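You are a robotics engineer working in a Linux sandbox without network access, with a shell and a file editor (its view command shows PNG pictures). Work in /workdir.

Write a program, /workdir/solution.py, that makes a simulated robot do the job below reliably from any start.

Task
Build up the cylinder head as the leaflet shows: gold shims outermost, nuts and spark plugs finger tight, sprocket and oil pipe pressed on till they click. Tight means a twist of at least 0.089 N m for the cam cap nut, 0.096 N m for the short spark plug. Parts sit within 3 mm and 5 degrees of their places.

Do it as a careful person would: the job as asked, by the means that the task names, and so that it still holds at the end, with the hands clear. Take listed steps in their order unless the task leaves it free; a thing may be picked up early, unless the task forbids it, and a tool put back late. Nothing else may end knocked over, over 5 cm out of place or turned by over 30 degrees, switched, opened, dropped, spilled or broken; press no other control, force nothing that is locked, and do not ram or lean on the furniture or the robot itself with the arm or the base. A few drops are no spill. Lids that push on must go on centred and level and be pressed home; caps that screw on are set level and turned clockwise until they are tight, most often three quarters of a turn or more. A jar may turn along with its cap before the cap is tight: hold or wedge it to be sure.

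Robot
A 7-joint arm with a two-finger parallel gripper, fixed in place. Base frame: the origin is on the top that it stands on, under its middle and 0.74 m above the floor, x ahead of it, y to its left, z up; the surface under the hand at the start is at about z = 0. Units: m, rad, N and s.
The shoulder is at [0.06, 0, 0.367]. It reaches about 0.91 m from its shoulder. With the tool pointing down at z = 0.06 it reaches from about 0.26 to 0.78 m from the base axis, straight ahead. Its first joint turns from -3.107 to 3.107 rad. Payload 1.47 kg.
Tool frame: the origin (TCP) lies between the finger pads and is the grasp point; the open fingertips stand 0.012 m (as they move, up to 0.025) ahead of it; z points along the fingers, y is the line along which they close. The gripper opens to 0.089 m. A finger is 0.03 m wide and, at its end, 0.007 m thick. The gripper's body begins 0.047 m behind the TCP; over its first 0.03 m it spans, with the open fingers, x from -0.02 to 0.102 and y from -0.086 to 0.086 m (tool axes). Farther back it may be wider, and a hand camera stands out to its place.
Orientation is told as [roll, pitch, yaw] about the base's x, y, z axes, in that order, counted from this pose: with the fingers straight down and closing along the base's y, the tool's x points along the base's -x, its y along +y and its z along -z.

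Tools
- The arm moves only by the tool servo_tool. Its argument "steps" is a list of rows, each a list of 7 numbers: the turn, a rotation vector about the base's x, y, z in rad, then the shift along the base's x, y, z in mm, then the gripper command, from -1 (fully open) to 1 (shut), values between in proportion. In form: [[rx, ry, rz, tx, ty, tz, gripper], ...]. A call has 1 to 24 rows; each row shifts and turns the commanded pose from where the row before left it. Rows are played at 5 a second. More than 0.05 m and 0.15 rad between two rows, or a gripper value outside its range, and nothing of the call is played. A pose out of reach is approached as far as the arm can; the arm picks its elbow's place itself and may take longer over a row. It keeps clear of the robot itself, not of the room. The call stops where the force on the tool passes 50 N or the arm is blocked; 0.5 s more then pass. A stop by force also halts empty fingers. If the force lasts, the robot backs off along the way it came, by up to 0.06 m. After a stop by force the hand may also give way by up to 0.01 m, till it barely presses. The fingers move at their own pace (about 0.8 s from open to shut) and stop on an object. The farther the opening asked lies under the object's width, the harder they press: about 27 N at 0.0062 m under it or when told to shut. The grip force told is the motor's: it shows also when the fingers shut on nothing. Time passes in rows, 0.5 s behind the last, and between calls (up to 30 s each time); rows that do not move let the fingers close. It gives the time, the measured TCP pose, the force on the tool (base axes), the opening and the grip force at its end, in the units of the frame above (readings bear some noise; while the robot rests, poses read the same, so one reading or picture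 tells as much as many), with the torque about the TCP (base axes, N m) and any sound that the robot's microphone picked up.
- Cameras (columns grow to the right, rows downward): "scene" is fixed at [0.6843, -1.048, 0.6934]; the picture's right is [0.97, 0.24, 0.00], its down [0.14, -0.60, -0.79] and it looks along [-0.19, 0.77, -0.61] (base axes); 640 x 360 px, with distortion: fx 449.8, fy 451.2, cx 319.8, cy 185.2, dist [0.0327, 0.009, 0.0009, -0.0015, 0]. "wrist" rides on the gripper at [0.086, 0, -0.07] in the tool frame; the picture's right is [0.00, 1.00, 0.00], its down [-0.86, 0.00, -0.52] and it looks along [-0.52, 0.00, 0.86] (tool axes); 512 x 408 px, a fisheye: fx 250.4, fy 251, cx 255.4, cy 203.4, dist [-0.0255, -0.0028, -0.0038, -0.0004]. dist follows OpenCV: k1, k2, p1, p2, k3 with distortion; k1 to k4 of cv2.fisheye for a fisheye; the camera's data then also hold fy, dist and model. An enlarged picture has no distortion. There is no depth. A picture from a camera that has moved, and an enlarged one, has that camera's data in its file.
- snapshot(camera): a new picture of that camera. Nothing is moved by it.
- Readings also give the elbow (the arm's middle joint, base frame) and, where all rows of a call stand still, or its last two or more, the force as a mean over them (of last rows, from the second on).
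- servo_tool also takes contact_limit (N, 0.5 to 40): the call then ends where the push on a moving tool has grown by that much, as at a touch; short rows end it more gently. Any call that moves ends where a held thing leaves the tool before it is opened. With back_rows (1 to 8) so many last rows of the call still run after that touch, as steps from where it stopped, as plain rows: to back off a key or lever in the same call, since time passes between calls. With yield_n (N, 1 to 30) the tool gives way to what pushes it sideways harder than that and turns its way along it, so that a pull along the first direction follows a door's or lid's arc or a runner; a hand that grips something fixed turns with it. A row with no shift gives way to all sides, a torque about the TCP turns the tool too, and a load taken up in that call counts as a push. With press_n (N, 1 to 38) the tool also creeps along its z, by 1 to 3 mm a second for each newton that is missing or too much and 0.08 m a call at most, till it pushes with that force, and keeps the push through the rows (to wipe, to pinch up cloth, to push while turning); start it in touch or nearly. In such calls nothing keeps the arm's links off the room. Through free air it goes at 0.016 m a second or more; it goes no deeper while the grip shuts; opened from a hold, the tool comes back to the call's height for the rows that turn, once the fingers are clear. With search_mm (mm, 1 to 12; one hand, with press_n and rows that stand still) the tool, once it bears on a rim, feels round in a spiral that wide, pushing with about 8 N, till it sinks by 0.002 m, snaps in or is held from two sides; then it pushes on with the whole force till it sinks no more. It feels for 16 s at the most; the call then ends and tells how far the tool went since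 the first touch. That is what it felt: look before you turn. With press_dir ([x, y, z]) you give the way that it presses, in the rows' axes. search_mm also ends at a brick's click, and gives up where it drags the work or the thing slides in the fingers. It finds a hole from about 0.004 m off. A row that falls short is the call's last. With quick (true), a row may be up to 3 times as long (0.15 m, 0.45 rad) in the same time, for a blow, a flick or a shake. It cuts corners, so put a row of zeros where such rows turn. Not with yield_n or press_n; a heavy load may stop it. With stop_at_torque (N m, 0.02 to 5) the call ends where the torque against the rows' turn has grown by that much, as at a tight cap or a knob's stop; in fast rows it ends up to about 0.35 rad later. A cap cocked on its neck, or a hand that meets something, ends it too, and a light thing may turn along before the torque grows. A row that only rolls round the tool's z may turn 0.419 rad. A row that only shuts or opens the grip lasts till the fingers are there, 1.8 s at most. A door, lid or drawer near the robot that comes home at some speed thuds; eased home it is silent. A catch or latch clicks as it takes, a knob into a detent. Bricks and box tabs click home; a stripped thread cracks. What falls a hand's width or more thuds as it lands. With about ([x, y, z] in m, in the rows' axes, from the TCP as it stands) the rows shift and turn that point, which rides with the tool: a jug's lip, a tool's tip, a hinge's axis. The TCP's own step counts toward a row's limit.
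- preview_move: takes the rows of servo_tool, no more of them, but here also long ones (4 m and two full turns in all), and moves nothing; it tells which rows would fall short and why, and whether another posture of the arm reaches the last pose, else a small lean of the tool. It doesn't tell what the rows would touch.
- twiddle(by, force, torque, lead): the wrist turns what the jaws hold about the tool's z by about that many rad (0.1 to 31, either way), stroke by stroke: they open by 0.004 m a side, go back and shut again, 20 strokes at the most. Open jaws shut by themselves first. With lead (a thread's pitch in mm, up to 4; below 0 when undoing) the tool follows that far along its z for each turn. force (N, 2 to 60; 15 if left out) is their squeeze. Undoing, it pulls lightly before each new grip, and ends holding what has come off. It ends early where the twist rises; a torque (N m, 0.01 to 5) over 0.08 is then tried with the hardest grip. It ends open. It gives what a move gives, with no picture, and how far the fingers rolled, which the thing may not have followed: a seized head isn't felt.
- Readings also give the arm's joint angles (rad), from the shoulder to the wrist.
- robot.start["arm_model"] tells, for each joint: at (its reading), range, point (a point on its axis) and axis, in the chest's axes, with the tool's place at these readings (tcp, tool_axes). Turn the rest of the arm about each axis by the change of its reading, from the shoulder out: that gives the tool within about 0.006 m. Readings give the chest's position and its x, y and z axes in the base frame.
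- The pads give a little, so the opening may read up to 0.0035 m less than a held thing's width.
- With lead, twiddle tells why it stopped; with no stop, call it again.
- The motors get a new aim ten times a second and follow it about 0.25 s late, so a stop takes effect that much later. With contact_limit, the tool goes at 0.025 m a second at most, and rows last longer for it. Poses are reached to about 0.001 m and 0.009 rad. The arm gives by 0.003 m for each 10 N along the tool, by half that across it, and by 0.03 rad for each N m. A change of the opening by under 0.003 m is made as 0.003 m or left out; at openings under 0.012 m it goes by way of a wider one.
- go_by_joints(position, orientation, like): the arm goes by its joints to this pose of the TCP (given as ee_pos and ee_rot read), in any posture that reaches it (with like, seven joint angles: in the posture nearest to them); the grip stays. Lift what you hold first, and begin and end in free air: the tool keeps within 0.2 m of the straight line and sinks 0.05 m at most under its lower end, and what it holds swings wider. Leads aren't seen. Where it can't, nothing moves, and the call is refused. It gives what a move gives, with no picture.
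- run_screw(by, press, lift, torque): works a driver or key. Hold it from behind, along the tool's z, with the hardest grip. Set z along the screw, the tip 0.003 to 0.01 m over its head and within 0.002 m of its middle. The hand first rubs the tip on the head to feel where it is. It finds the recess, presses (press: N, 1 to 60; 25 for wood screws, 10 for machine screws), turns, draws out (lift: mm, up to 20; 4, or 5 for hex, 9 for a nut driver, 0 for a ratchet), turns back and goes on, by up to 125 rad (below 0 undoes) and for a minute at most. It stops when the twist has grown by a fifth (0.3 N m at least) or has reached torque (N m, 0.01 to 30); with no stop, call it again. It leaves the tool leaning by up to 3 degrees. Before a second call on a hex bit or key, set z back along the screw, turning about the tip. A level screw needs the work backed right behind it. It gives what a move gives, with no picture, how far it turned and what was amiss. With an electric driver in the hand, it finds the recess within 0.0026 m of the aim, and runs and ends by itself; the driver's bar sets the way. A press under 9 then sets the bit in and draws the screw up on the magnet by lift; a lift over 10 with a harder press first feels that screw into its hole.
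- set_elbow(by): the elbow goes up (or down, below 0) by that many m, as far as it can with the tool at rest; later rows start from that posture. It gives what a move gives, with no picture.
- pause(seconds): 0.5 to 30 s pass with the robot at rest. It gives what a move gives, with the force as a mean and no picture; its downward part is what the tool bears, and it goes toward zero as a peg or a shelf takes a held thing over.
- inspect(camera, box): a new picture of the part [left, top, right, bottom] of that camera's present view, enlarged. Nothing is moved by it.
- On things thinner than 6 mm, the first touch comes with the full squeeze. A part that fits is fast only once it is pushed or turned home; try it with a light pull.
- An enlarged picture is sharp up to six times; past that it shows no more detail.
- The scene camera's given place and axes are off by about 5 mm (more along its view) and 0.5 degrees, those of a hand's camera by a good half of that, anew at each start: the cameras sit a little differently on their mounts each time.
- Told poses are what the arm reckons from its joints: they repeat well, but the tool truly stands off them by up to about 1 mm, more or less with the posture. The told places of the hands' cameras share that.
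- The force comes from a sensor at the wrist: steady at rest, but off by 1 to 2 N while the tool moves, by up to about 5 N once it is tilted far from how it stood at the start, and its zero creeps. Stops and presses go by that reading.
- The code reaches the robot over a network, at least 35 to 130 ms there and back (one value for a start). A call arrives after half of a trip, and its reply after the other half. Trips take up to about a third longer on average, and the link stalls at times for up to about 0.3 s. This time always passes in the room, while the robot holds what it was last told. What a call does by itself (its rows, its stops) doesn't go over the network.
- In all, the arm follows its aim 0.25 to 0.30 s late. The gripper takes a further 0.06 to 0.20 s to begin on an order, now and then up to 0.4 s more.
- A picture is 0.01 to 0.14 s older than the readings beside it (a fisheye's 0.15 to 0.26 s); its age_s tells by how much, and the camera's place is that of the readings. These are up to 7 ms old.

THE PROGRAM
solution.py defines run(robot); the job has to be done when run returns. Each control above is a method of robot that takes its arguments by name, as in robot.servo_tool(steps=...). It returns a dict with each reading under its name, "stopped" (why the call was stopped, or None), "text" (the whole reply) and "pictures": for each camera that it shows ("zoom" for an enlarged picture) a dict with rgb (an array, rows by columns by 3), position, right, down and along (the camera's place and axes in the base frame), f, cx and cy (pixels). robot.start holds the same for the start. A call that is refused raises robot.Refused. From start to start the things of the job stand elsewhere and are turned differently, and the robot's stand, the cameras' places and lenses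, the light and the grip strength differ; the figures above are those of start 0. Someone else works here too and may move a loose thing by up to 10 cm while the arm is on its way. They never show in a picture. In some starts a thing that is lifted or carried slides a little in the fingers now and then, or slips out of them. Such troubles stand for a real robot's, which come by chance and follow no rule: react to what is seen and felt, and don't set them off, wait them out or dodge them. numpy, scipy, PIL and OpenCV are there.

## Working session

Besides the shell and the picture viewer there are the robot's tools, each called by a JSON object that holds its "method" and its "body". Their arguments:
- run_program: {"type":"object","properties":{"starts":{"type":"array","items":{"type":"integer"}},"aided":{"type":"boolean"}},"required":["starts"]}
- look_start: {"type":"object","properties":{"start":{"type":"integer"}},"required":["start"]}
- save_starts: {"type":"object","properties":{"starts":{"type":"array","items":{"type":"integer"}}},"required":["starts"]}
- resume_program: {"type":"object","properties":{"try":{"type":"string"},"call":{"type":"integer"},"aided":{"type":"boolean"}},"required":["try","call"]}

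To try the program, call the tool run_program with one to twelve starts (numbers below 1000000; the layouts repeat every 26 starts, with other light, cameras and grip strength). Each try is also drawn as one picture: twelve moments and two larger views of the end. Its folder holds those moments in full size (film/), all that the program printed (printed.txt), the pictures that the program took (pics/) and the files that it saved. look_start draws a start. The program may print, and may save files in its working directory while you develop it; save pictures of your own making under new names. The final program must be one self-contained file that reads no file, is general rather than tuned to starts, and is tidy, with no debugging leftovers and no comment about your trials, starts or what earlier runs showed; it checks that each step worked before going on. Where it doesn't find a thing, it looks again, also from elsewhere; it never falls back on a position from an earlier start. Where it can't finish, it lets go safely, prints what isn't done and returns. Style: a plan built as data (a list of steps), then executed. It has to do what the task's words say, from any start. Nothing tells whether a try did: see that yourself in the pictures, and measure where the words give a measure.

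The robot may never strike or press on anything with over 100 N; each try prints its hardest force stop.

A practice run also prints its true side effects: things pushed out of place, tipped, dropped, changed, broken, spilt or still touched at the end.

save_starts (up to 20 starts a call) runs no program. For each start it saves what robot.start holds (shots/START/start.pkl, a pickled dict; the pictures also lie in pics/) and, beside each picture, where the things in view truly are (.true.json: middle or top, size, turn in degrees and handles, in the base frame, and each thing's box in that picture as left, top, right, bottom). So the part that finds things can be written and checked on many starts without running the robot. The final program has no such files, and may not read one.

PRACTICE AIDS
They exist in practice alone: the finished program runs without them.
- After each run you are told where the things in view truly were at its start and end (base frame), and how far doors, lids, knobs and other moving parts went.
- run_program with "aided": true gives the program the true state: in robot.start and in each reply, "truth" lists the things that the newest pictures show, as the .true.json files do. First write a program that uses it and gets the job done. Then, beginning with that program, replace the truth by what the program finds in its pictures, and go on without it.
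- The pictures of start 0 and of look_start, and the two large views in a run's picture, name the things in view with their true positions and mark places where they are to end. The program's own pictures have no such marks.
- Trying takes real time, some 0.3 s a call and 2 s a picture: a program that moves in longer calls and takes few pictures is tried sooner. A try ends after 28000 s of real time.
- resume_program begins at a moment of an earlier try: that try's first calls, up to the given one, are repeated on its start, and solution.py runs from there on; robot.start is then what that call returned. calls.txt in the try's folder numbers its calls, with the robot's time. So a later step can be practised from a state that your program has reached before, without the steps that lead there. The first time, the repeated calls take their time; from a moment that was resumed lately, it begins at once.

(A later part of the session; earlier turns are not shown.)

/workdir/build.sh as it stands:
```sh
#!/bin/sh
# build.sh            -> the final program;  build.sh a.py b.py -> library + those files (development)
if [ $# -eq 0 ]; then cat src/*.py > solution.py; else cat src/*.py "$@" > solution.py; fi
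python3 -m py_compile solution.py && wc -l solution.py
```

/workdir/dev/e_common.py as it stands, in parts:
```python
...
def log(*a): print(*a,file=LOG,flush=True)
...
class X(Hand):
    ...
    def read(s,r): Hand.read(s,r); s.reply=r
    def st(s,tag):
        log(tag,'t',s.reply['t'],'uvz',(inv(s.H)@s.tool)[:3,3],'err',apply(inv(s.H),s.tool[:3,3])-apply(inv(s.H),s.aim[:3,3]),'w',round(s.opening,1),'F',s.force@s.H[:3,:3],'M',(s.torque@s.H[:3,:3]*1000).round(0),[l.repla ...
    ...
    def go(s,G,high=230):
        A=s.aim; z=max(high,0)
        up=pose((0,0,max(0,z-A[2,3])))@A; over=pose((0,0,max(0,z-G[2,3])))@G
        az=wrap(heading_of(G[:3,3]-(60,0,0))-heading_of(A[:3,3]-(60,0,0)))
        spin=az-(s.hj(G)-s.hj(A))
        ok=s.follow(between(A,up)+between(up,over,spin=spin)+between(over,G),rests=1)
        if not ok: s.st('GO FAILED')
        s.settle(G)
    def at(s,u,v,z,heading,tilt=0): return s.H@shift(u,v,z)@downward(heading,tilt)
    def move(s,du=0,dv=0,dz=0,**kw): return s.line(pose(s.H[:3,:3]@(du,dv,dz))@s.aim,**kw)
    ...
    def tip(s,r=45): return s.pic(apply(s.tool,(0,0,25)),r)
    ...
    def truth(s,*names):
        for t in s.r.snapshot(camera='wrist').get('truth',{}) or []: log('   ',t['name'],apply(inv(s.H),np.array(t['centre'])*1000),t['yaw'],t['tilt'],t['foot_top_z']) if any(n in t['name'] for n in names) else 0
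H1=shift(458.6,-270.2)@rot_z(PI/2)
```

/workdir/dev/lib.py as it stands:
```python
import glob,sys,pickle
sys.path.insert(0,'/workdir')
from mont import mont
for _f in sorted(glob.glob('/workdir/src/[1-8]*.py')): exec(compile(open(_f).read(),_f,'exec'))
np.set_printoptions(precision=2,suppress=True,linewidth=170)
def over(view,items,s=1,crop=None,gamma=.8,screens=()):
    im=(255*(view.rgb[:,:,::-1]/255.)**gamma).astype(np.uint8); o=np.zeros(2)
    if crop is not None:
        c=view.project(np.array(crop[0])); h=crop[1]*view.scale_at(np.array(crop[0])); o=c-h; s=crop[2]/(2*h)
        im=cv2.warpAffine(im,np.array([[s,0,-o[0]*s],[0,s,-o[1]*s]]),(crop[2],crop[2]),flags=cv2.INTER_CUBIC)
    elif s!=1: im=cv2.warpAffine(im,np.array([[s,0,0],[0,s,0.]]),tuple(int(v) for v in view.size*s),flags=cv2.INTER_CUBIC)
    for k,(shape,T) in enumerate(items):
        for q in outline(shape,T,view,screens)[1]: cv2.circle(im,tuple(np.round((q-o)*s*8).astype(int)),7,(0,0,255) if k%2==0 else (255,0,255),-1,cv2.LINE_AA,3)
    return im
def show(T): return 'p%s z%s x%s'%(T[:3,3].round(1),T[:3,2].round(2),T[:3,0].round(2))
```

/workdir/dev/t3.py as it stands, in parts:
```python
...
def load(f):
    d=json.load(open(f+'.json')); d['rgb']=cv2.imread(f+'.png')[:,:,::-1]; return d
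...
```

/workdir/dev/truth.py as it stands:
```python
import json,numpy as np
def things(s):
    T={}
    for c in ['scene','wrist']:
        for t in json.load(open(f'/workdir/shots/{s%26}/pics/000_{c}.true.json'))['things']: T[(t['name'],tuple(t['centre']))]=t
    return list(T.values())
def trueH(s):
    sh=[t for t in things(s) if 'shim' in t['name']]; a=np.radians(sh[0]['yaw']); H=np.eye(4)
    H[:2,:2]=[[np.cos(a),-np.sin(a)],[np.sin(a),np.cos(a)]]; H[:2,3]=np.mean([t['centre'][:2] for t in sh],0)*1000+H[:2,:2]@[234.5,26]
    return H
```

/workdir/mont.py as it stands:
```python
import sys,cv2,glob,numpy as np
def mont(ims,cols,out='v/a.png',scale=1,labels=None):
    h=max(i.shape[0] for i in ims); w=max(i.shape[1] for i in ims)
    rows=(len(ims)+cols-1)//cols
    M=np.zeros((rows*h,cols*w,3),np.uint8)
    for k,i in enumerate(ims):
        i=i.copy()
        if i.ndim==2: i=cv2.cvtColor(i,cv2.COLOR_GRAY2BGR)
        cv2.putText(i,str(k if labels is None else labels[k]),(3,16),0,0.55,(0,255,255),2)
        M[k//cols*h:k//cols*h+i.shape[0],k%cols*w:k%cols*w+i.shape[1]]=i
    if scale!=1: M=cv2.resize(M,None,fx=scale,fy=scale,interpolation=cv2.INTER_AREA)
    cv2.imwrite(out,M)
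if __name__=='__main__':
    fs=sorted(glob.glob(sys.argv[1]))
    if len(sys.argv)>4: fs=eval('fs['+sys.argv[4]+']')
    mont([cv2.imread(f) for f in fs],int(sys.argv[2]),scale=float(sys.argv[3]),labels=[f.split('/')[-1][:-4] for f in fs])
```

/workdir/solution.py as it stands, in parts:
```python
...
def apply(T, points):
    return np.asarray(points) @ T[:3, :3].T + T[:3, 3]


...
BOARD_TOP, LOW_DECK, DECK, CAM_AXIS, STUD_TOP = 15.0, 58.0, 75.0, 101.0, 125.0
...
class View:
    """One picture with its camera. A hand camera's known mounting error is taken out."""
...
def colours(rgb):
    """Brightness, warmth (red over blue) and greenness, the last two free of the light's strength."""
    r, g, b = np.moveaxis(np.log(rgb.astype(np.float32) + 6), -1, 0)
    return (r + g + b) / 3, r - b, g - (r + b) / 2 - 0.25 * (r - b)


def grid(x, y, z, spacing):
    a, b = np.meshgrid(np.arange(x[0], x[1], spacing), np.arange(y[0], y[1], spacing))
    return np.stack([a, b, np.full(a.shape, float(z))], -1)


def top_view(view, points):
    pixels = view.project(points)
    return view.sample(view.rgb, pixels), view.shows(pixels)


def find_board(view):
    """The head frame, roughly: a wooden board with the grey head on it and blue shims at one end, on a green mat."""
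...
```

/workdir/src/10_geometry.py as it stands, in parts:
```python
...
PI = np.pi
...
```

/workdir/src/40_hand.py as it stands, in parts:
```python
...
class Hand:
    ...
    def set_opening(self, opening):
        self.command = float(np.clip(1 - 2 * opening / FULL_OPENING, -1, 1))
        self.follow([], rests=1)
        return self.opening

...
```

{"method": "run_program", "body": {"starts": [1], "aided": true}}

```text
start 1: the program ran to its end; ended at 452 s after 136 calls; force stops 0; side effects: none; picture: runs/011_start1/film.png
truly, at the start (base frame, m): bucket tappet middle [0.395, -0.503, 0.027], turned -99.0 degrees; gold valve shim middle [0.485, -0.575, 0.025], turned 90.0 degrees; bucket tappet middle [0.369, -0.332, 0.027], turned 49.0 degrees; blue valve shim middle [0.485, -0.528, 0.025], turned 90.0 degrees; bucket tappet middle [0.299, -0.379, 0.027], turned -2.0 degrees; blue valve shim middle [0.485, -0.434, 0.025], turned 90.0 degrees; bucket tappet middle [0.583, -0.269, 0.027], turned 125.0 degrees; gold valve shim middle [0.485, -0.481, 0.025], turned 90.0 degrees; twin camshaft middle [0.327, -0.251, 0.075], turned -79.0 degrees; cam bearing cap middle [0.44, -0.428, 0.025], turned -4.0 degrees; cam bearing cap middle [0.313, -0.45, 0.025], turned 8.0 degrees; thrust spacer middle [0.455, -0.045, 0.035], turned -180.0 degrees; cam cap nut middle [0.399, -0.621, 0.007], turned -153.0 degrees; cam cap nut middle [0.438, -0.604, 0.022], turned -146.0 degrees; cam cap nut middle [0.365, -0.402, 0.022], turned 87.0 degrees; cam cap nut middle [0.593, -0.15, 0.007], turned 89.0 degrees
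truly, at the end (base frame, m): bucket tappet middle [0.458, -0.347, 0.075], turned -99.0 degrees; bucket tappet middle [0.458, -0.291, 0.075], turned 137.0 degrees; blue valve shim middle [0.458, -0.292, 0.088], turned 90.0 degrees; bucket tappet middle [0.373, -0.356, 0.027], turned -6.0 degrees; blue valve shim middle [0.458, -0.248, 0.065], turned 90.0 degrees; bucket tappet middle [0.458, -0.191, 0.075], turned 125.0 degrees; gold valve shim middle [0.458, -0.191, 0.088], turned 90.0 degrees; twin camshaft middle [0.458, -0.25, 0.103], turned 0.0 degrees; cam bearing cap middle [0.458, -0.32, 0.113], turned -90.0 degrees; cam bearing cap middle [0.458, -0.219, 0.113], turned -90.0 degrees; thrust spacer middle [0.455, -0.045, 0.035], turned 0.0 degrees; cam cap nut middle [0.399, -0.621, 0.007], turned -153.0 degrees; cam cap nut middle [0.481, -0.319, 0.126], turned 1.0 degrees; cam cap nut middle [0.435, -0.219, 0.126], turned -143.0 degrees; cam cap nut middle [0.593, -0.15, 0.007], turned 89.0 degrees; cam sprocket middle [0.455, 0.02, 0.048], turned -180.0 degrees
```

```bash
cd /workdir && cut -c1-420 runs/011_start1/log.txt | grep -v '^    cam cap nut.* 90 \[' ; python3 mont.py 'runs/011_start1/pics/*zoom.png' 6 0.5
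```

```text
home t 3.0 uvz [  0.4   0.  259.9] err [0. 0. 0.] w 88.8 F [0.1 0.3 0.2] M [-40.  20.   0.] []
grip t 9.4 uvz [-233.4   63.5   56. ] err [-0.6 -0.1  0. ] w 26.8 F [0.5 0.3 0.2] M [-30.  20.  10.] []
down t 13.6 uvz [-78.2   0.4 105.1] err [-0.2  0.4  0.1] w 26.8 F [ 0.3  0.  -0.3] M [10. 50. 10.] []
grip t 22.1 uvz [-62.1  90.3  55.4] err [-0.3  0.7 -0.6] w 26.8 F [ 0.4 -0.1  0.2] M [10. 50.  0.] []
down t 27.8 uvz [-22.4   0.4 104.5] err [-0.4  0.4 -0.5] w 26.8 F [ 0.4 -0.1 -0.2] M [40. 20. 10.] []
grip t 35.3 uvz [-109.3  160.    55.3] err [-0.5  0.4 -0.7] w 0.0 F [-0.1 -0.4 -0.4] M [ 50. -20.   0.] []
down t 40.0 uvz [ 21.1   0.1 103.6] err [-0.9  0.1 -1.4] w 0.0 F [0. 0. 0.] M [  0. -10.   0.] []
grip t 46.9 uvz [   0.5 -124.4   55.2] err [-0.7  0.  -0.8] w 26.8 F [-0.2 -0.1  0. ] M [ 30. -50.   0.] []
down t 51.0 uvz [ 77.6   0.2 103.3] err [-0.4  0.2 -1.7] w 26.8 F [-0.1  0.5 -0.6] M [-40.  -0.   0.] []
down t 65.0 uvz [-77.9   0.2 112.1] err [0. 0. 0.] w 22.0 F [-0.2 -0.4  0.6] M [ 40. -10.   0.] ['stopped in row 5: TOUCH']
down t 76.5 uvz [-22.3  -0.1 112.3] err [0. 0. 0.] w 22.0 F [ 0.  -0.1  0.8] M [-20.  -0.   0.] ['stopped in row 5: TOUCH']
down t 88.4 uvz [ 22.4  -0.3 104.9] err [ 0.4 -0.3 -0.1] w 22.0 F [-0.2 -0.3 -0.2] M [ 40. -30.   0.] []
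down t 100.6 uvz [ 78.7   0.3 112.2] err [0. 0. 0.] w 22.0 F [-0.2 -0.3  0.3] M [ 20. -30.   0.] ['stopped in row 5: TOUCH']
    bucket tappet [-77.8   0.6  75. ] -99.0 0 [0.063, 0.087]
    gold valve shim [-76.8   0.6  88. ] 90.0 0 [0.086, 0.09]
    bucket tappet [-21.8   0.6  75. ] 138.0 0 [0.063, 0.087]
    blue valve shim [-21.8  -0.4  88. ] 90.0 0 [0.086, 0.09]
    bucket tappet [-85.8  85.6  27. ] -6.0 0 [0.015, 0.039]
    blue valve shim [22.2  0.6 65. ] 90.0 0 [0.063, 0.067]
    bucket tappet [78.2  0.6 75. ] 125.0 0 [0.063, 0.087]
    gold valve shim [78.2 -0.4 88. ] 90.0 0 [0.086, 0.09]
cam grip t 107.6 uvz [  0.1 131.5  93.7] err [ 0.1 -0.1 -0.3] w 17.6 F [1.4 0.2 3.6] M [   0. -350.   60.] []
hover t 110.1 uvz [ -0.1  -0.4 144.7] err [-0.1 -0.4 -0.3] w 17.6 F [-0.3 -0.  -5.6] M [  0.   0. -10.] []
down t 112.3 uvz [ -0.5   0.6 121.8] err [0. 0. 0.] w 17.6 F [-0.3  0.1 -5.4] M [-10.  -0. -10.] ['stopped in row 7: TOUCH']
    twin camshaft [ 18.2   0.6 103. ] 0.0 90 [0.089, 0.118]
cap grip t 123.2 uvz [-160.1   19.3   41.9] err [-2.3  0.7  2.4] w 64.0 F [-10.7   3.9   6. ] M [ -280. -1140.   270.] []
hover t 128.3 uvz [-48.2   0.9 149.3] err [ 1.8  0.9 -3.2] w 64.0 F [ 1.3 -1.6 -1.1] M [-40. -80. -40.] []
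down t 130.4 uvz [-48.6   0.6 127.9] err [0. 0. 0.] w 64.0 F [ 0.5 -0.9 -0.2] M [ 30. -60. -20.] ['stopped in row 7: TOUCH']
    cam bearing cap [-49.8   0.6 113. ] -90.0 0 [0.103, 0.122]
    cam bearing cap [-179.8  145.6   25. ] 8.0 0 [0.015, 0.034]
cap grip t 141.8 uvz [-180.3  144.7   40.2] err [-0.5 -0.9  0.7] w 64.0 F [-0.1 -0.3 -0.5] M [ 30. -60. -10.] []
hover t 146.2 uvz [ 50.3  -0.5 153.3] err [ 0.3 -0.5  0.8] w 64.0 F [-0.3  0.1 -0.6] M [-10. -60. -10.] []
down t 148.5 uvz [ 50.2  -0.1 127.9] err [0. 0. 0.] w 64.0 F [-0.2  0.3  0.3] M [  0. -70. -10.] ['stopped in row 7: TOUCH']
    cam bearing cap [-49.8   0.6 113. ] -90.0 0 [0.103, 0.122]
    cam bearing cap [ 51.2  -0.4 113. ] -90.0 0 [0.103, 0.122]
nut grip t 157.4 uvz [-334.6   20.5   46.1] err [-0.8 -0.1  0.1] w 14.8 F [-0.5 -0.  -0.3] M [ 10. -80. -20.] []
hover t 160.8 uvz [-50.6 -22.4 159.1] err [-0.6  0.6  0.1] w 14.8 F [1.3 1.5 0.2] M [ 60. -10. -20.] []
down t 162.0 uvz [-50.3 -22.7 157.7] err [0. 0. 0.] w 14.8 F [-0.2  0.4 -0.5] M [ 110. -120.  -10.] ['stopped in row 3: TOUCH']
    cam cap nut [-48.8 -22.4 133. ] -93.0 0 [0.126, 0.139]
    cam cap nut [-131.8   93.6   22. ] 87.0 0 [0.015, 0.028]
twiddle t 211.2 uvz [-48.5 -22.4 155.4] err [0. 0. 0.] w 22.8 F [-0.3 -0.2 -0.3] M [ 40. -60. -10.] ['fingers rolled: 12.008', 'strokes: 6']
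    cam cap nut [-48.8 -22.4 130. ] -61.0 0 [0.124, 0.137]
    cam cap nut [-131.8   93.6   22. ] 87.0 0 [0.015, 0.028]
twiddle t 252.1 uvz [-49.3 -22.7 153.2] err [0. 0. 0.] w 22.8 F [-0.2  0.1 -0.3] M [-20. -40.   0.] ['fingers rolled: 12.008', 'strokes: 5']
    cam cap nut [-48.8 -22.4 128. ] -29.0 0 [0.121, 0.134]
    cam cap nut [-131.8   93.6   22. ] 87.0 0 [0.015, 0.028]
twiddle t 300.5 uvz [-49.4 -22.2 151.9] err [0. 0. 0.] w 22.8 F [-0.1 -0.2  0.1] M [ 20. -20.  10.] ['fingers rolled: 12.008', 'strokes: 5']
    cam cap nut [-48.8 -22.4 126. ] 1.0 0 [0.119, 0.132]
    cam cap nut [-131.8   93.6   22. ] 87.0 0 [0.015, 0.028]
nut grip t 307.8 uvz [-131.8   94.1   45.5] err [ 0.   0.5 -0.5] w 14.8 F [-0.3 -0.3  0.1] M [ 30. -50.  10.] []
hover t 310.8 uvz [ 50.5  23.  158.8] err [ 0.5  0.  -0.2] w 14.8 F [-0.1  0.1 -0.2] M [-10. -20.  10.] []
down t 312.0 uvz [ 50.5  23.3 156.9] err [0. 0. 0.] w 14.8 F [ 0.1  0.1 -0.1] M [ 20. -10.  10.] ['stopped in row 3: TOUCH']
    cam cap nut [-48.8 -22.4 126. ] 1.0 0 [0.119, 0.132]
    cam cap nut [ 51.2  23.6 133. ] 92.0 0 [0.126, 0.139]
twiddle t 361.1 uvz [ 51.1  23.  155.2] err [0. 0. 0.] w 24.0 F [-0.2 -0.  -0.1] M [  0. -30.  20.] ['fingers rolled: 12.008', 'strokes: 6']
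    cam cap nut [-48.8 -22.4 126. ] 1.0 0 [0.119, 0.132]
    cam cap nut [ 51.2  23.6 130. ] 125.0 0 [0.124, 0.137]
twiddle t 402.0 uvz [ 50.9  23.  152.5] err [0. 0. 0.] w 23.6 F [-0.   0.1 -0.2] M [-10.  -0.  10.] ['fingers rolled: 12.008', 'strokes: 5']
    cam cap nut [-48.8 -22.4 126. ] 1.0 0 [0.119, 0.132]
    cam cap nut [ 51.2  23.6 128. ] 164.0 0 [0.121, 0.134]
twiddle t 450.6 uvz [ 50.8  23.1 150.5] err [0. 0. 0.] w 23.2 F [0.1 0.2 0. ] M [-40.  -0.  20.] ['fingers rolled: 12.008', 'strokes: 5']
    cam cap nut [-48.8 -22.4 126. ] 1.0 0 [0.119, 0.132]
    cam cap nut [ 51.2  23.6 126. ] -143.0 0 [0.119, 0.132]
```

View /workdir/v/a.png

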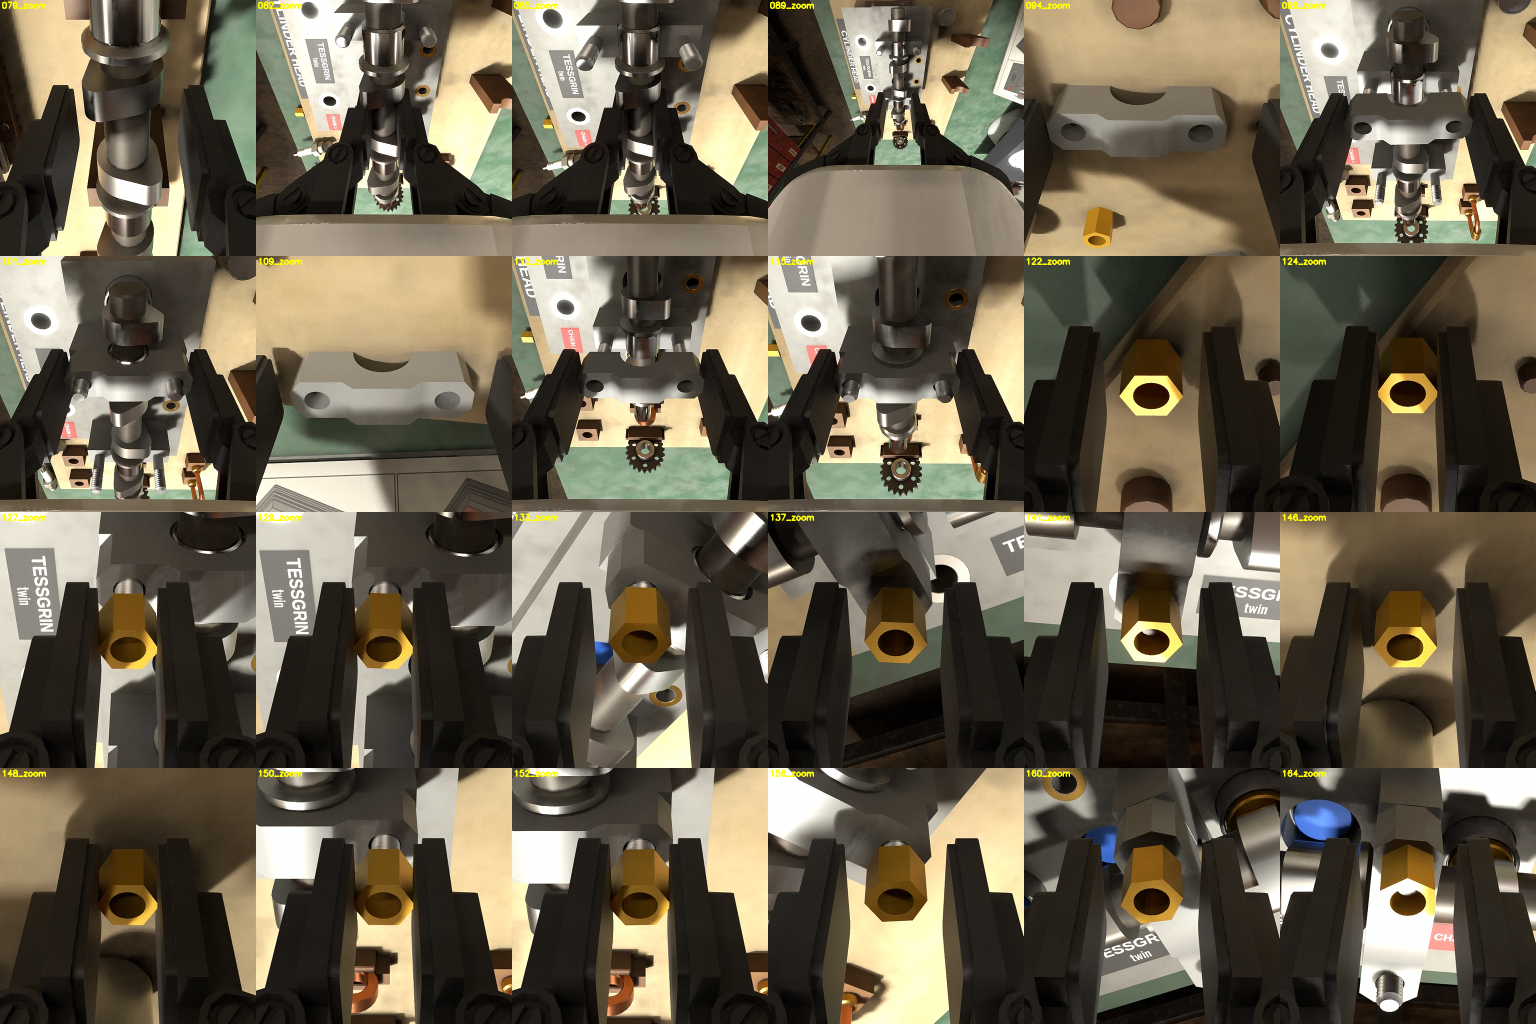

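```bash
cd /workdir; tail -5 runs/011_start1/calls.txt | cut -c1-200; cat > dev/e2.py <<'E'

def run(robot):
    x=X(robot,H1); hd=PI; log(list(robot.start.keys()))
    x.move(dz=-40); x.st('back')
    for k in range(2):
        x.read(robot.twiddle(by=12.0,force=15,torque=0.13,lead=1.25)); x.aim=x.tool; x.command=1-2*x.opening/88.8; x.st('twiddle'); x.truth('nut')
        x.move(dz=0.1)
    x.move(dz=40)
    x.set_opening(40); x.go(x.at(225.2,3.6,35-4+25,hd),190); x.tip(); x.set_opening(0); x.st('spacer grip')
    x.go(x.at(145,0.2,103-4+25,hd),190); x.st('hover'); x.tip()
    x.move(du=-42,pace=5,contact_limit=5); x.st('on'); x.tip(); x.truth('spacer')
    x.set_opening(38); x.move(dz=50); x.truth('spacer')
    x.set_opening(70); x.go(x.at(290.2,3.6,48-8+22,hd),190); x.tip(); x.set_opening(0); x.st('sprocket grip')
    x.go(x.at(146,0.2,103-8+22,hd),190); x.st('hover'); x.tip()
    x.move(du=-30,pace=5,contact_limit=5); x.st('on'); x.tip(); x.truth('spacer','sprocket')
    for k in range(5):
        x.move(du=-1.5,pace=0.5,rests=1); x.st('push'); 
        if 'click' in x.text: break
    x.truth('spacer','sprocket','twin');x.move(du=1.5,rests=1); x.st('ease')
    x.set_opening(70); x.move(dz=60); x.truth('spacer','sprocket')
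    x.set_opening(26); x.go(x.at(250,99,67.5-7+25,hd),200); x.tip(); x.set_opening(0); x.st('pipe grip'); x.truth('pipe')
    x.go(x.at(0,35,79+47-7+25,hd),200); x.st('hover'); x.tip(60)
    x.move(dz=-14,pace=2,contact_limit=5); x.st('on'); x.tip(60); x.truth('pipe')
    for k in range(6):
        x.move(dz=-2,pace=0.5,rests=1); x.st('push'); 
        if 'click' in x.text: break
    x.truth('pipe'); x.set_opening(22); x.move(dz=60); x.truth('pipe'); x.tip(100)
E
./build.sh dev/e_common.py dev/e2.py
```

```text
132 402.2 s snapshot
133 450.6 s twiddle
134 450.7 s inspect
135 450.8 s snapshot
136 451.7 s servo_tool
690 solution.py
```

{"method": "resume_program", "body": {"try": "011_start1", "call": 136, "aided": true}}

```text
start 1: the program ran to its end; ended at 542 s after 60 calls; force stops 0; side effects: none; picture: runs/012_start1/film.png
truly, at the start (base frame, m): bucket tappet middle [0.395, -0.503, 0.027], turned -99.0 degrees; gold valve shim middle [0.485, -0.575, 0.025], turned 90.0 degrees; bucket tappet middle [0.369, -0.332, 0.027], turned 49.0 degrees; blue valve shim middle [0.485, -0.528, 0.025], turned 90.0 degrees; bucket tappet middle [0.299, -0.379, 0.027], turned -2.0 degrees; blue valve shim middle [0.485, -0.434, 0.025], turned 90.0 degrees; bucket tappet middle [0.583, -0.269, 0.027], turned 125.0 degrees; gold valve shim middle [0.485, -0.481, 0.025], turned 90.0 degrees; twin camshaft middle [0.327, -0.251, 0.075], turned -79.0 degrees; cam bearing cap middle [0.44, -0.428, 0.025], turned -4.0 degrees; cam bearing cap middle [0.313, -0.45, 0.025], turned 8.0 degrees; thrust spacer middle [0.455, -0.045, 0.035], turned -180.0 degrees; cam cap nut middle [0.399, -0.621, 0.007], turned -153.0 degrees; cam cap nut middle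 [0.438, -0.604, 0.022], turned -146.0 degrees; cam cap nut middle [0.365, -0.402, 0.022], turned 87.0 degrees; cam cap nut middle [0.593, -0.15, 0.007], turned 89.0 degrees
truly, at the end (base frame, m): bucket tappet middle [0.458, -0.347, 0.075], turned -99.0 degrees; bucket tappet middle [0.458, -0.291, 0.075], turned 137.0 degrees; blue valve shim middle [0.459, -0.292, 0.088], turned 90.0 degrees; bucket tappet middle [0.373, -0.356, 0.027], turned -6.0 degrees; blue valve shim middle [0.458, -0.248, 0.065], turned 90.0 degrees; twin camshaft middle [0.458, -0.251, 0.103], turned 0.0 degrees; cam bearing cap middle [0.458, -0.32, 0.113], turned -90.0 degrees; cam bearing cap middle [0.459, -0.22, 0.112], turned -90.0 degrees; thrust spacer middle [0.458, -0.161, 0.102], turned -180.0 degrees; cam cap nut middle [0.399, -0.621, 0.007], turned -153.0 degrees; cam cap nut middle [0.481, -0.319, 0.126], turned 1.0 degrees; cam cap nut middle [0.435, -0.219, 0.125], turned 164.0 degrees; cam cap nut middle [0.593, -0.15, 0.007], turned 89.0 degrees; cam sprocket middle [0.458, -0.14, 0.102], turned -155.0 degrees; copper oil pipe middle [0.423, -0.269, 0.095], turned 90.0 degrees; short spark plug middle [0.601, 0.036, 0.01], turned 5.0 degrees
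```

```bash
cd /workdir; ls runs | tail -1; cut -c1-420 runs/012*/log.txt | grep -v '^    cam cap nut.* 90 \[' ; python3 mont.py 'runs/012*/pics/*zoom.png' 5 0.6
```

```text
012_start1
['stopped', 'text', 't', 'ee_pos', 'ee_rot', 'contact_force', 'ft_torque', 'opening', 'gripper_force', 'joint angles', 'elbow', "joints allow a turn about the tool's z of", 'chest position', 'chest axes', 'truth', 'pictures', 'arm_model']
back t 452.5 uvz [ 50.7  23.3 150.8] err [ 0.  -1.3 -0.2] w 23.2 F [ 0.5 -0.2 -0.1] M [10. 70. 20.] []
twiddle t 466.1 uvz [ 50.2  24.2 150.4] err [0. 0. 0.] w 21.2 F [ 0.2 -0.1 -0.1] M [20. 30. 20.] ['fingers rolled: 0.524', 'strokes: 2', 'stopped: the twist at the wrist rose to the torque asked for']
    cam cap nut [-48.8 -22.4 126. ] 1.0 0 [0.119, 0.132]
    cam cap nut [ 51.2  23.6 125. ] 168.0 0 [0.119, 0.132]
twiddle t 479.0 uvz [ 50.3  24.1 150.1] err [0. 0. 0.] w 21.2 F [ 0.1 -0.2 -0.2] M [30. 10. 10.] ['fingers rolled: 0.017', 'strokes: 2', 'stopped: the twist at the wrist rose to the torque asked for']
    cam cap nut [-48.8 -22.4 126. ] 1.0 0 [0.119, 0.132]
    cam cap nut [ 51.2  23.6 125. ] 164.0 0 [0.119, 0.132]
spacer grip t 486.8 uvz [225.4   3.5  55.8] err [ 0.2 -0.1 -0.2] w 28.0 F [-0.1 -0.2 -0.2] M [  0. -10.  20.] []
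hover t 489.1 uvz [144.8   0.3 124.3] err [-0.2  0.1  0.3] w 28.0 F [ 0.1  0.3 -0.4] M [-40.  10.  20.] []
on t 491.8 uvz [109.6   0.1 124.1] err [0. 0. 0.] w 28.0 F [ 1.2  0.6 -0.7] M [ 30. -40.  10.] ['stopped in row 9: TOUCH']
    thrust spacer [109.2  -0.4 103. ] -3.0 90 [0.088, 0.117]
    thrust spacer [109.2   0.6 102. ] -180.0 90 [0.088, 0.117]
sprocket grip t 500.4 uvz [289.9   3.7  62.3] err [-0.3  0.1  0.3] w 54.8 F [-0.4  0.2  0.1] M [-20. -70.  20.] []
hover t 503.1 uvz [145.1  -0.2 117. ] err [-0.9 -0.4  0. ] w 54.8 F [-0.2  0.2 -0.6] M [-40. -30.  20.] []
on t 504.6 uvz [136.4   0.  116.9] err [0. 0. 0.] w 54.8 F [ 0.1  0.5 -0.9] M [  0. -40.  10.] ['stopped in row 4: TOUCH']
    thrust spacer [109.2   0.6 102. ] 180.0 90 [0.088, 0.117]
push t 506.5 uvz [135.1   0.2 117.1] err [0.2 0.2 0.2] w 54.8 F [ 0.3  1.9 -1.8] M [ 20. -10.   0.] []
push t 508.2 uvz [133.9   0.  117.1] err [0.5 0.  0.2] w 54.8 F [ 0.7  1.6 -0.2] M [  0. -10.   0.] []
push t 509.8 uvz [131.4   0.  117.2] err [-0.5  0.   0.3] w 54.8 F [0.7 1.9 0.4] M [ 40. -20.  10.] []
push t 511.5 uvz [130.2   0.1 117.2] err [-0.2  0.1  0.3] w 54.8 F [0.8 2.1 0.3] M [-10. -20.   0.] []
push t 513.1 uvz [128.9  -0.1 117. ] err [ 0.  -0.1  0.1] w 54.8 F [0.8 2.  0.4] M [  0. -30.  10.] []
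    twin camshaft [ 19.2   0.6 103. ] 0.0 90 [0.085, 0.122]
    thrust spacer [109.2   0.6 102. ] 180.0 90 [0.088, 0.117]
ease t 514.3 uvz [129.4  -0.1 117. ] err [-1.  -0.1  0.1] w 54.8 F [-1.1  2.4  0.4] M [  0. -10.  20.] []
    thrust spacer [109.2   0.6 102. ] 180.0 90 [0.088, 0.117]
pipe grip t 521.8 uvz [249.8  99.3  85.5] err [-0.2  0.3  0. ] w 12.8 F [0.3 0.1 0. ] M [-0. 40. 20.] []
hover t 525.0 uvz [ -0.4  35.4 143.9] err [-0.4  0.4 -0.1] w 12.8 F [ 0.  -0.1 -0.4] M [  0. -10.  20.] []
on t 527.3 uvz [ -0.7  35.1 134.8] err [0. 0. 0.] w 12.8 F [0.6 0.6 0.8] M [ 0.  0. 10.] ['stopped in row 8: TOUCH']
push t 529.3 uvz [ -0.7  35.  134.6] err [ 0.  -0.1  1.8] w 12.8 F [1.6 1.9 5.1] M [50. 10. 20.] []
push t 531.2 uvz [ -0.9  34.8 134.5] err [-0.2 -0.3  3.7] w 12.8 F [ 3.   3.6 10.2] M [ 90. -60.  20.] []
push t 533.0 uvz [ -1.   34.7 134.2] err [-0.3 -0.4  5.4] w 12.8 F [ 3.4  4.  12.1] M [ 120. -110.   20.] []
push t 534.9 uvz [ -1.2  33.1 133.7] err [-0.5 -2.   6.9] w 12.8 F [ 3.7  4.2 16.5] M [ 50. -90.  30.] []
push t 536.7 uvz [ -0.6  34.7 131.9] err [ 0.1 -0.4  7.1] w 12.8 F [ 6.1  7.2 19.4] M [ 70. -70.  20.] ['heard: snap']
push t 538.6 uvz [ -0.9  34.7 130.6] err [-0.2 -0.4  7.8] w 12.8 F [ 5.2  7.7 20.6] M [110. -90.  50.] []
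```

```bash
cd /workdir && ls -l --time-style=full-iso runs/01[012]*/{solution.py,log.txt,film.png} dev/e1.py dev/e2.py dev/e_common.py | awk '{print $7,$9}'; ls -l --time-style=full-iso runs/011*/pics/*.png | awk '{print $7,$9}' | head -30; ls -l --time-style=full-iso runs/012*/pics/*.png | awk '{print $7,$9}'; tail -12 runs/012*/log.txt | cut -c1-200; cat runs/012*/printed.txt | tail
```

```text
23:38:33.443551456 dev/e1.py
23:49:26.415571645 dev/e2.py
23:38:33.439168804 dev/e_common.py
00:00:00.000000000 runs/010_start1/film.png
23:37:20.455549199 runs/010_start1/log.txt
23:35:02.550854243 runs/010_start1/solution.py
00:00:00.000000000 runs/011_start1/film.png
23:48:26.503569793 runs/011_start1/log.txt
23:38:53.439870714 runs/011_start1/solution.py
00:00:00.000000000 runs/012_start1/film.png
00:01:33.635594130 runs/012_start1/log.txt
23:49:57.231598683 runs/012_start1/solution.py
00:00:00.000000000 runs/011_start1/pics/000_scene.png
00:00:00.000000000 runs/011_start1/pics/000_wrist.png
00:00:00.000000000 runs/011_start1/pics/075_wrist.png
00:00:00.000000000 runs/011_start1/pics/079_zoom.png
00:00:00.000000000 runs/011_start1/pics/082_zoom.png
00:00:00.000000000 runs/011_start1/pics/085_zoom.png
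00:00:00.000000000 runs/011_start1/pics/088_wrist.png
00:00:00.000000000 runs/011_start1/pics/089_zoom.png
00:00:00.000000000 runs/011_start1/pics/094_zoom.png
00:00:00.000000000 runs/011_start1/pics/099_zoom.png
00:00:00.000000000 runs/011_start1/pics/101_zoom.png
00:00:00.000000000 runs/011_start1/pics/104_wrist.png
00:00:00.000000000 runs/011_start1/pics/109_zoom.png
00:00:00.000000000 runs/011_start1/pics/113_zoom.png
00:00:00.000000000 runs/011_start1/pics/115_zoom.png
00:00:00.000000000 runs/011_start1/pics/119_wrist.png
00:00:00.000000000 runs/011_start1/pics/122_zoom.png
00:00:00.000000000 runs/011_start1/pics/124_zoom.png
00:00:00.000000000 runs/011_start1/pics/127_zoom.png
00:00:00.000000000 runs/011_start1/pics/129_zoom.png
00:00:00.000000000 runs/011_start1/pics/130_wrist.png
00:00:00.000000000 runs/011_start1/pics/133_zoom.png
00:00:00.000000000 runs/011_start1/pics/134_wrist.png
00:00:00.000000000 runs/011_start1/pics/137_zoom.png
00:00:00.000000000 runs/011_start1/pics/138_wrist.png
00:00:00.000000000 runs/011_start1/pics/141_zoom.png
00:00:00.000000000 runs/011_start1/pics/142_wrist.png
00:00:00.000000000 runs/011_start1/pics/146_zoom.png
00:00:00.000000000 runs/011_start1/pics/148_zoom.png
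00:00:00.000000000 runs/011_start1/pics/150_zoom.png
00:00:00.000000000 runs/012_start1/pics/170_wrist.png
00:00:00.000000000 runs/012_start1/pics/174_wrist.png
00:00:00.000000000 runs/012_start1/pics/179_zoom.png
00:00:00.000000000 runs/012_start1/pics/182_zoom.png
00:00:00.000000000 runs/012_start1/pics/184_zoom.png
00:00:00.000000000 runs/012_start1/pics/185_wrist.png
00:00:00.000000000 runs/012_start1/pics/188_wrist.png
00:00:00.000000000 runs/012_start1/pics/191_zoom.png
00:00:00.000000000 runs/012_start1/pics/194_zoom.png
00:00:00.000000000 runs/012_start1/pics/197_zoom.png
00:00:00.000000000 runs/012_start1/pics/198_wrist.png
00:00:00.000000000 runs/012_start1/pics/204_wrist.png
00:00:00.000000000 runs/012_start1/pics/208_wrist.png
00:00:00.000000000 runs/012_start1/pics/211_zoom.png
00:00:00.000000000 runs/012_start1/pics/213_wrist.png
00:00:00.000000000 runs/012_start1/pics/215_zoom.png
00:00:00.000000000 runs/012_start1/pics/217_zoom.png
00:00:00.000000000 runs/012_start1/pics/218_wrist.png
00:00:00.000000000 runs/012_start1/pics/226_wrist.png
00:00:00.000000000 runs/012_start1/pics/229_wrist.png
00:00:00.000000000 runs/012_start1/pics/230_zoom.png
    thrust spacer [109.2   0.6 102. ] 180.0 90 [0.088, 0.117]
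ease t 514.3 uvz [129.4  -0.1 117. ] err [-1.  -0.1  0.1] w 54.8 F [-1.1  2.4  0.4] M [  0. -10.  20.] []
    thrust spacer [109.2   0.6 102. ] 180.0 90 [0.088, 0.117]
pipe grip t 521.8 uvz [249.8  99.3  85.5] err [-0.2  0.3  0. ] w 12.8 F [0.3 0.1 0. ] M [-0. 40. 20.] []
hover t 525.0 uvz [ -0.4  35.4 143.9] err [-0.4  0.4 -0.1] w 12.8 F [ 0.  -0.1 -0.4] M [  0. -10.  20.] []
on t 527.3 uvz [ -0.7  35.1 134.8] err [0. 0. 0.] w 12.8 F [0.6 0.6 0.8] M [ 0.  0. 10.] ['stopped in row 8: TOUCH']
push t 529.3 uvz [ -0.7  35.  134.6] err [ 0.  -0.1  1.8] w 12.8 F [1.6 1.9 5.1] M [50. 10. 20.] []
push t 531.2 uvz [ -0.9  34.8 134.5] err [-0.2 -0.3  3.7] w 12.8 F [ 3.   3.6 10.2] M [ 90. -60.  20.] []
push t 533.0 uvz [ -1.   34.7 134.2] err [-0.3 -0.4  5.4] w 12.8 F [ 3.4  4.  12.1] M [ 120. -110.   20.] []
push t 534.9 uvz [ -1.2  33.1 133.7] err [-0.5 -2.   6.9] w 12.8 F [ 3.7  4.2 16.5] M [ 50. -90.  30.] []
push t 536.7 uvz [ -0.6  34.7 131.9] err [ 0.1 -0.4  7.1] w 12.8 F [ 6.1  7.2 19.4] M [ 70. -70.  20.] ['heard: snap']
push t 538.6 uvz [ -0.9  34.7 130.6] err [-0.2 -0.4  7.8] w 12.8 F [ 5.2  7.7 20.6] M [110. -90.  50.] []
```

View /workdir/v/a.png

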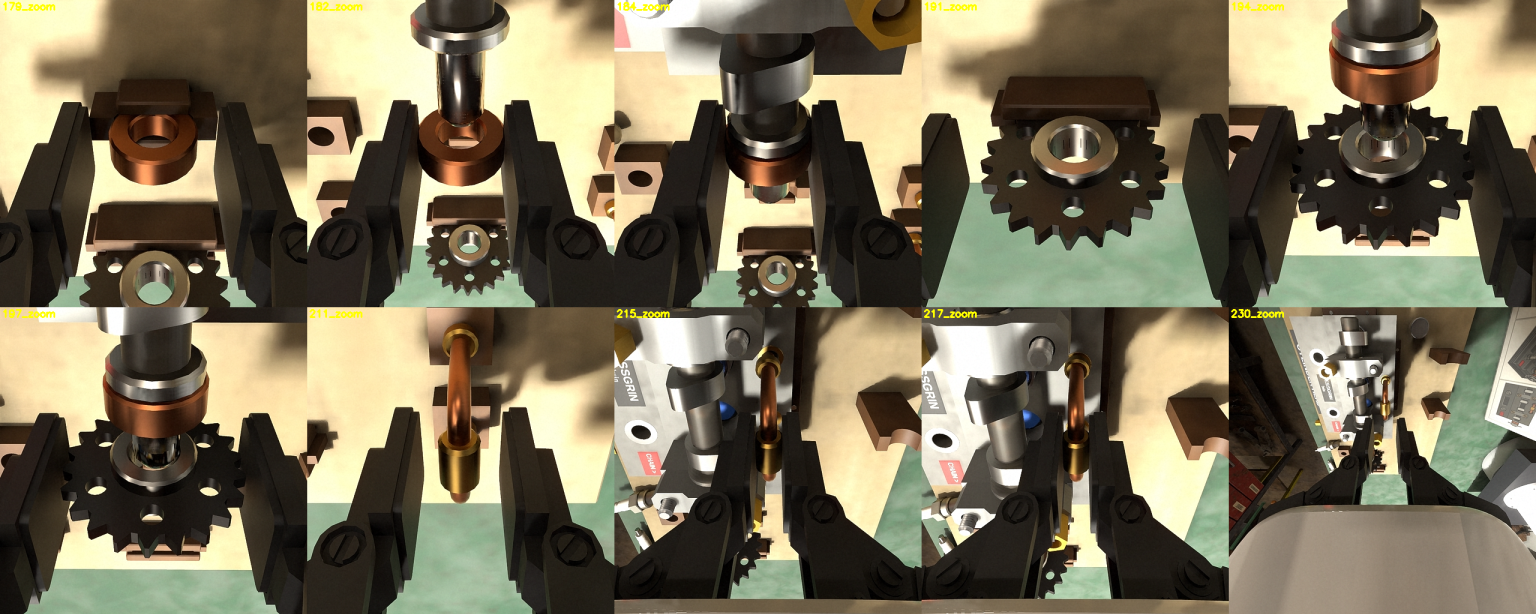

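```bash
cd /workdir
cd dev && cat > t6.py <<'E'
from lib import *
from truth import *
ims=[]
for s in (0,8,17):
    st=pickle.load(open(f'/workdir/shots/{s}/start.pkl','rb')); view=View(st['pictures']['scene'])
    area = grid((-400, 1300), (-1250, 1250), BOARD_TOP, 5.)
    rgb, seen = top_view(view, area)
    bright, warm, green = colours(rgb)
    cast = np.median(green[seen])
    mat = seen * np.clip((green - cast) / 0.08, 0, 1)
    lit = np.clip((bright - np.percentile(bright[seen], 40)) / 0.3, 0, 1)
    wood = seen * (1 - mat) * lit * np.clip((warm - np.median(warm[mat > 0.8]) - 0.35) / 0.15, 0, 1)
    blue = seen * np.clip((-warm - 0.4) / 0.3, 0, 1)
    H=find_board(view); im=(np.dstack([blue,mat,wood])*255).astype(np.uint8)
    c=apply(H,np.array([(-340,-126,0),(340,-126,0),(340,174,0),(-340,174,0)]))[:,:2]
    cv2.polylines(im,[((c-(-400,-1250))/5).astype(int)],True,(255,255,255))
    ims+=[rgb[:,:,::-1],im]
mont(ims,6,'../v/a.png',scale=.75)
E
python3 t6.py
```

```text
(no output)
```

View /workdir/v/a.png

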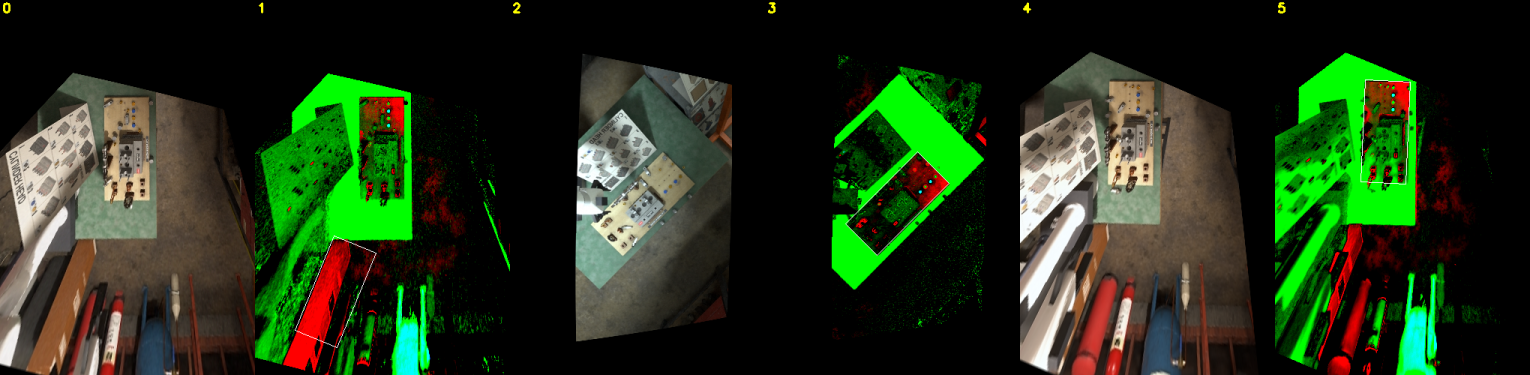

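```bash
cd /workdir/dev && cat > t7.py <<'E'
from lib import *
from truth import *
for s in range(26):
    if s==2: continue
    st=pickle.load(open(f'/workdir/shots/{s}/start.pkl','rb')); view=View(st['pictures']['scene']); H=trueH(s)
    def q(x,y,z):
        rgb,seen=top_view(view,apply(H,grid(x,y,z,4))); l=np.log(rgb[seen].astype(float)+6)
        return np.percentile(l[:,1]-l[:,0],[25,50,75]) if len(l) else None
    print(s,'board',q((-330,330),(-120,170),15),'front',q((-330,330),(-165,-135),0),'back',q((-330,330),(185,215),0),'ends',q((355,385),(-120,170),0),q((-385,-355),(-120,170),0))
E
python3 t7.py; cd ..; python3 mont.py 'shots/*/pics/000_scene.png' 5 0.48
```

```text
0 board [-0.19 -0.16 -0.11] front [0.06 0.09 0.11] back [0.1  0.12 0.14] ends [-0.14 -0.1  -0.06] [0.1  0.12 0.15]
1 board [-0.2  -0.17 -0.11] front [0.04 0.07 0.09] back [0.   0.07 0.1 ] ends [0.   0.1  0.12] [0.06 0.09 0.12]
3 board [-0.22 -0.18 -0.12] front [0.01 0.05 0.07] back [0.06 0.08 0.09] ends [0.05 0.08 0.09] [0.03 0.06 0.08]
4 board [-0.16 -0.12 -0.05] front [-0.2   0.09  0.14] back [-0.19 -0.13 -0.07] ends [-0.33 -0.11 -0.02] [0.16 0.17 0.19]
5 board [-0.17 -0.14 -0.09] front [0.   0.09 0.11] back [-0.03  0.1   0.13] ends [0.1  0.12 0.14] [0.1  0.13 0.16]
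6 board [-0.18 -0.15 -0.12] front [0.04 0.08 0.11] back [0.11 0.13 0.14] ends [0.12 0.14 0.15] [0.07 0.1  0.12]
7 board [-0.08 -0.05  0.  ] front [0.15 0.2  0.22] back [0.03 0.16 0.22] ends [0.21 0.22 0.24] [-0.06  0.15  0.22]
8 board [-0.03 -0.01  0.04] front [0.03 0.17 0.25] back [0.03 0.09 0.23] ends [0.22 0.26 0.29] [0.25 0.27 0.3 ]
9 board [-0.19 -0.16 -0.11] front [0.07 0.11 0.12] back [0.1  0.13 0.15] ends [0.09 0.12 0.14] [0.09 0.12 0.15]
10 board [-0.23 -0.2  -0.17] front [0.03 0.06 0.07] back [0.05 0.08 0.1 ] ends [0.05 0.07 0.09] [0.05 0.08 0.11]
11 board [-0.17 -0.14 -0.12] front [0.09 0.12 0.14] back [0.03 0.12 0.16] ends [0.11 0.14 0.17] [0.09 0.13 0.16]
12 board [-0.18 -0.14 -0.1 ] front [0.06 0.1  0.12] back [-0.05 -0.02  0.11] ends [-0.07 -0.02  0.12] [0.1  0.12 0.14]
13 board [-0.17 -0.14 -0.09] front [0.02 0.08 0.12] back [0.11 0.13 0.15] ends [-0.06  0.02  0.11] [0.1  0.12 0.14]
14 board [-0.11 -0.08 -0.05] front [0.15 0.17 0.19] back [0.16 0.19 0.22] ends [0.19 0.21 0.22] [0.11 0.17 0.19]
15 board [-0.19 -0.17 -0.14] front [0.06 0.08 0.11] back [0.09 0.12 0.14] ends [0.11 0.13 0.14] [0.03 0.09 0.11]
16 board [-0.21 -0.17 -0.1 ] front [0.03 0.06 0.09] back [0.06 0.1  0.13] ends [0.08 0.11 0.12] [0.05 0.07 0.11]
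17 board [-0.19 -0.16 -0.1 ] front [0.07 0.09 0.11] back [-0.06  0.06  0.1 ] ends [-0.12 -0.06 -0.01] [0.1  0.12 0.15]
18 board [-0.18 -0.14 -0.11] front [0.09 0.11 0.13] back [0.1  0.14 0.17] ends [0.15 0.16 0.18] [0.1  0.13 0.16]
19 board [-0.17 -0.15 -0.12] front [0.07 0.11 0.14] back [-0.04  0.1   0.15] ends [0.14 0.15 0.17] [-0.15  0.03  0.14]
20 board [-0.15 -0.12 -0.08] front [0.08 0.12 0.14] back [0.13 0.15 0.17] ends [0.13 0.15 0.16] [0.05 0.11 0.16]
21 board [-0.17 -0.14 -0.1 ] front [0.07 0.1  0.13] back [0.01 0.11 0.14] ends [0.11 0.13 0.15] [0.07 0.11 0.13]
22 board [-0.18 -0.15 -0.08] front [0.08 0.1  0.11] back [0.09 0.11 0.13] ends [0.09 0.11 0.12] [0.08 0.11 0.14]
23 board [-0.24 -0.21 -0.18] front [0.03 0.05 0.07] back [0.04 0.07 0.09] ends [0.08 0.09 0.11] [-0.    0.04  0.08]
24 board [-0.13 -0.11 -0.09] front [0.13 0.15 0.17] back [0.15 0.18 0.2 ] ends [0.15 0.17 0.18] [0.14 0.16 0.19]
25 board [-0.13 -0.11 -0.07] front [0.12 0.15 0.17] back [0.09 0.15 0.18] ends [0.17 0.19 0.2 ] [0.14 0.17 0.19]
```

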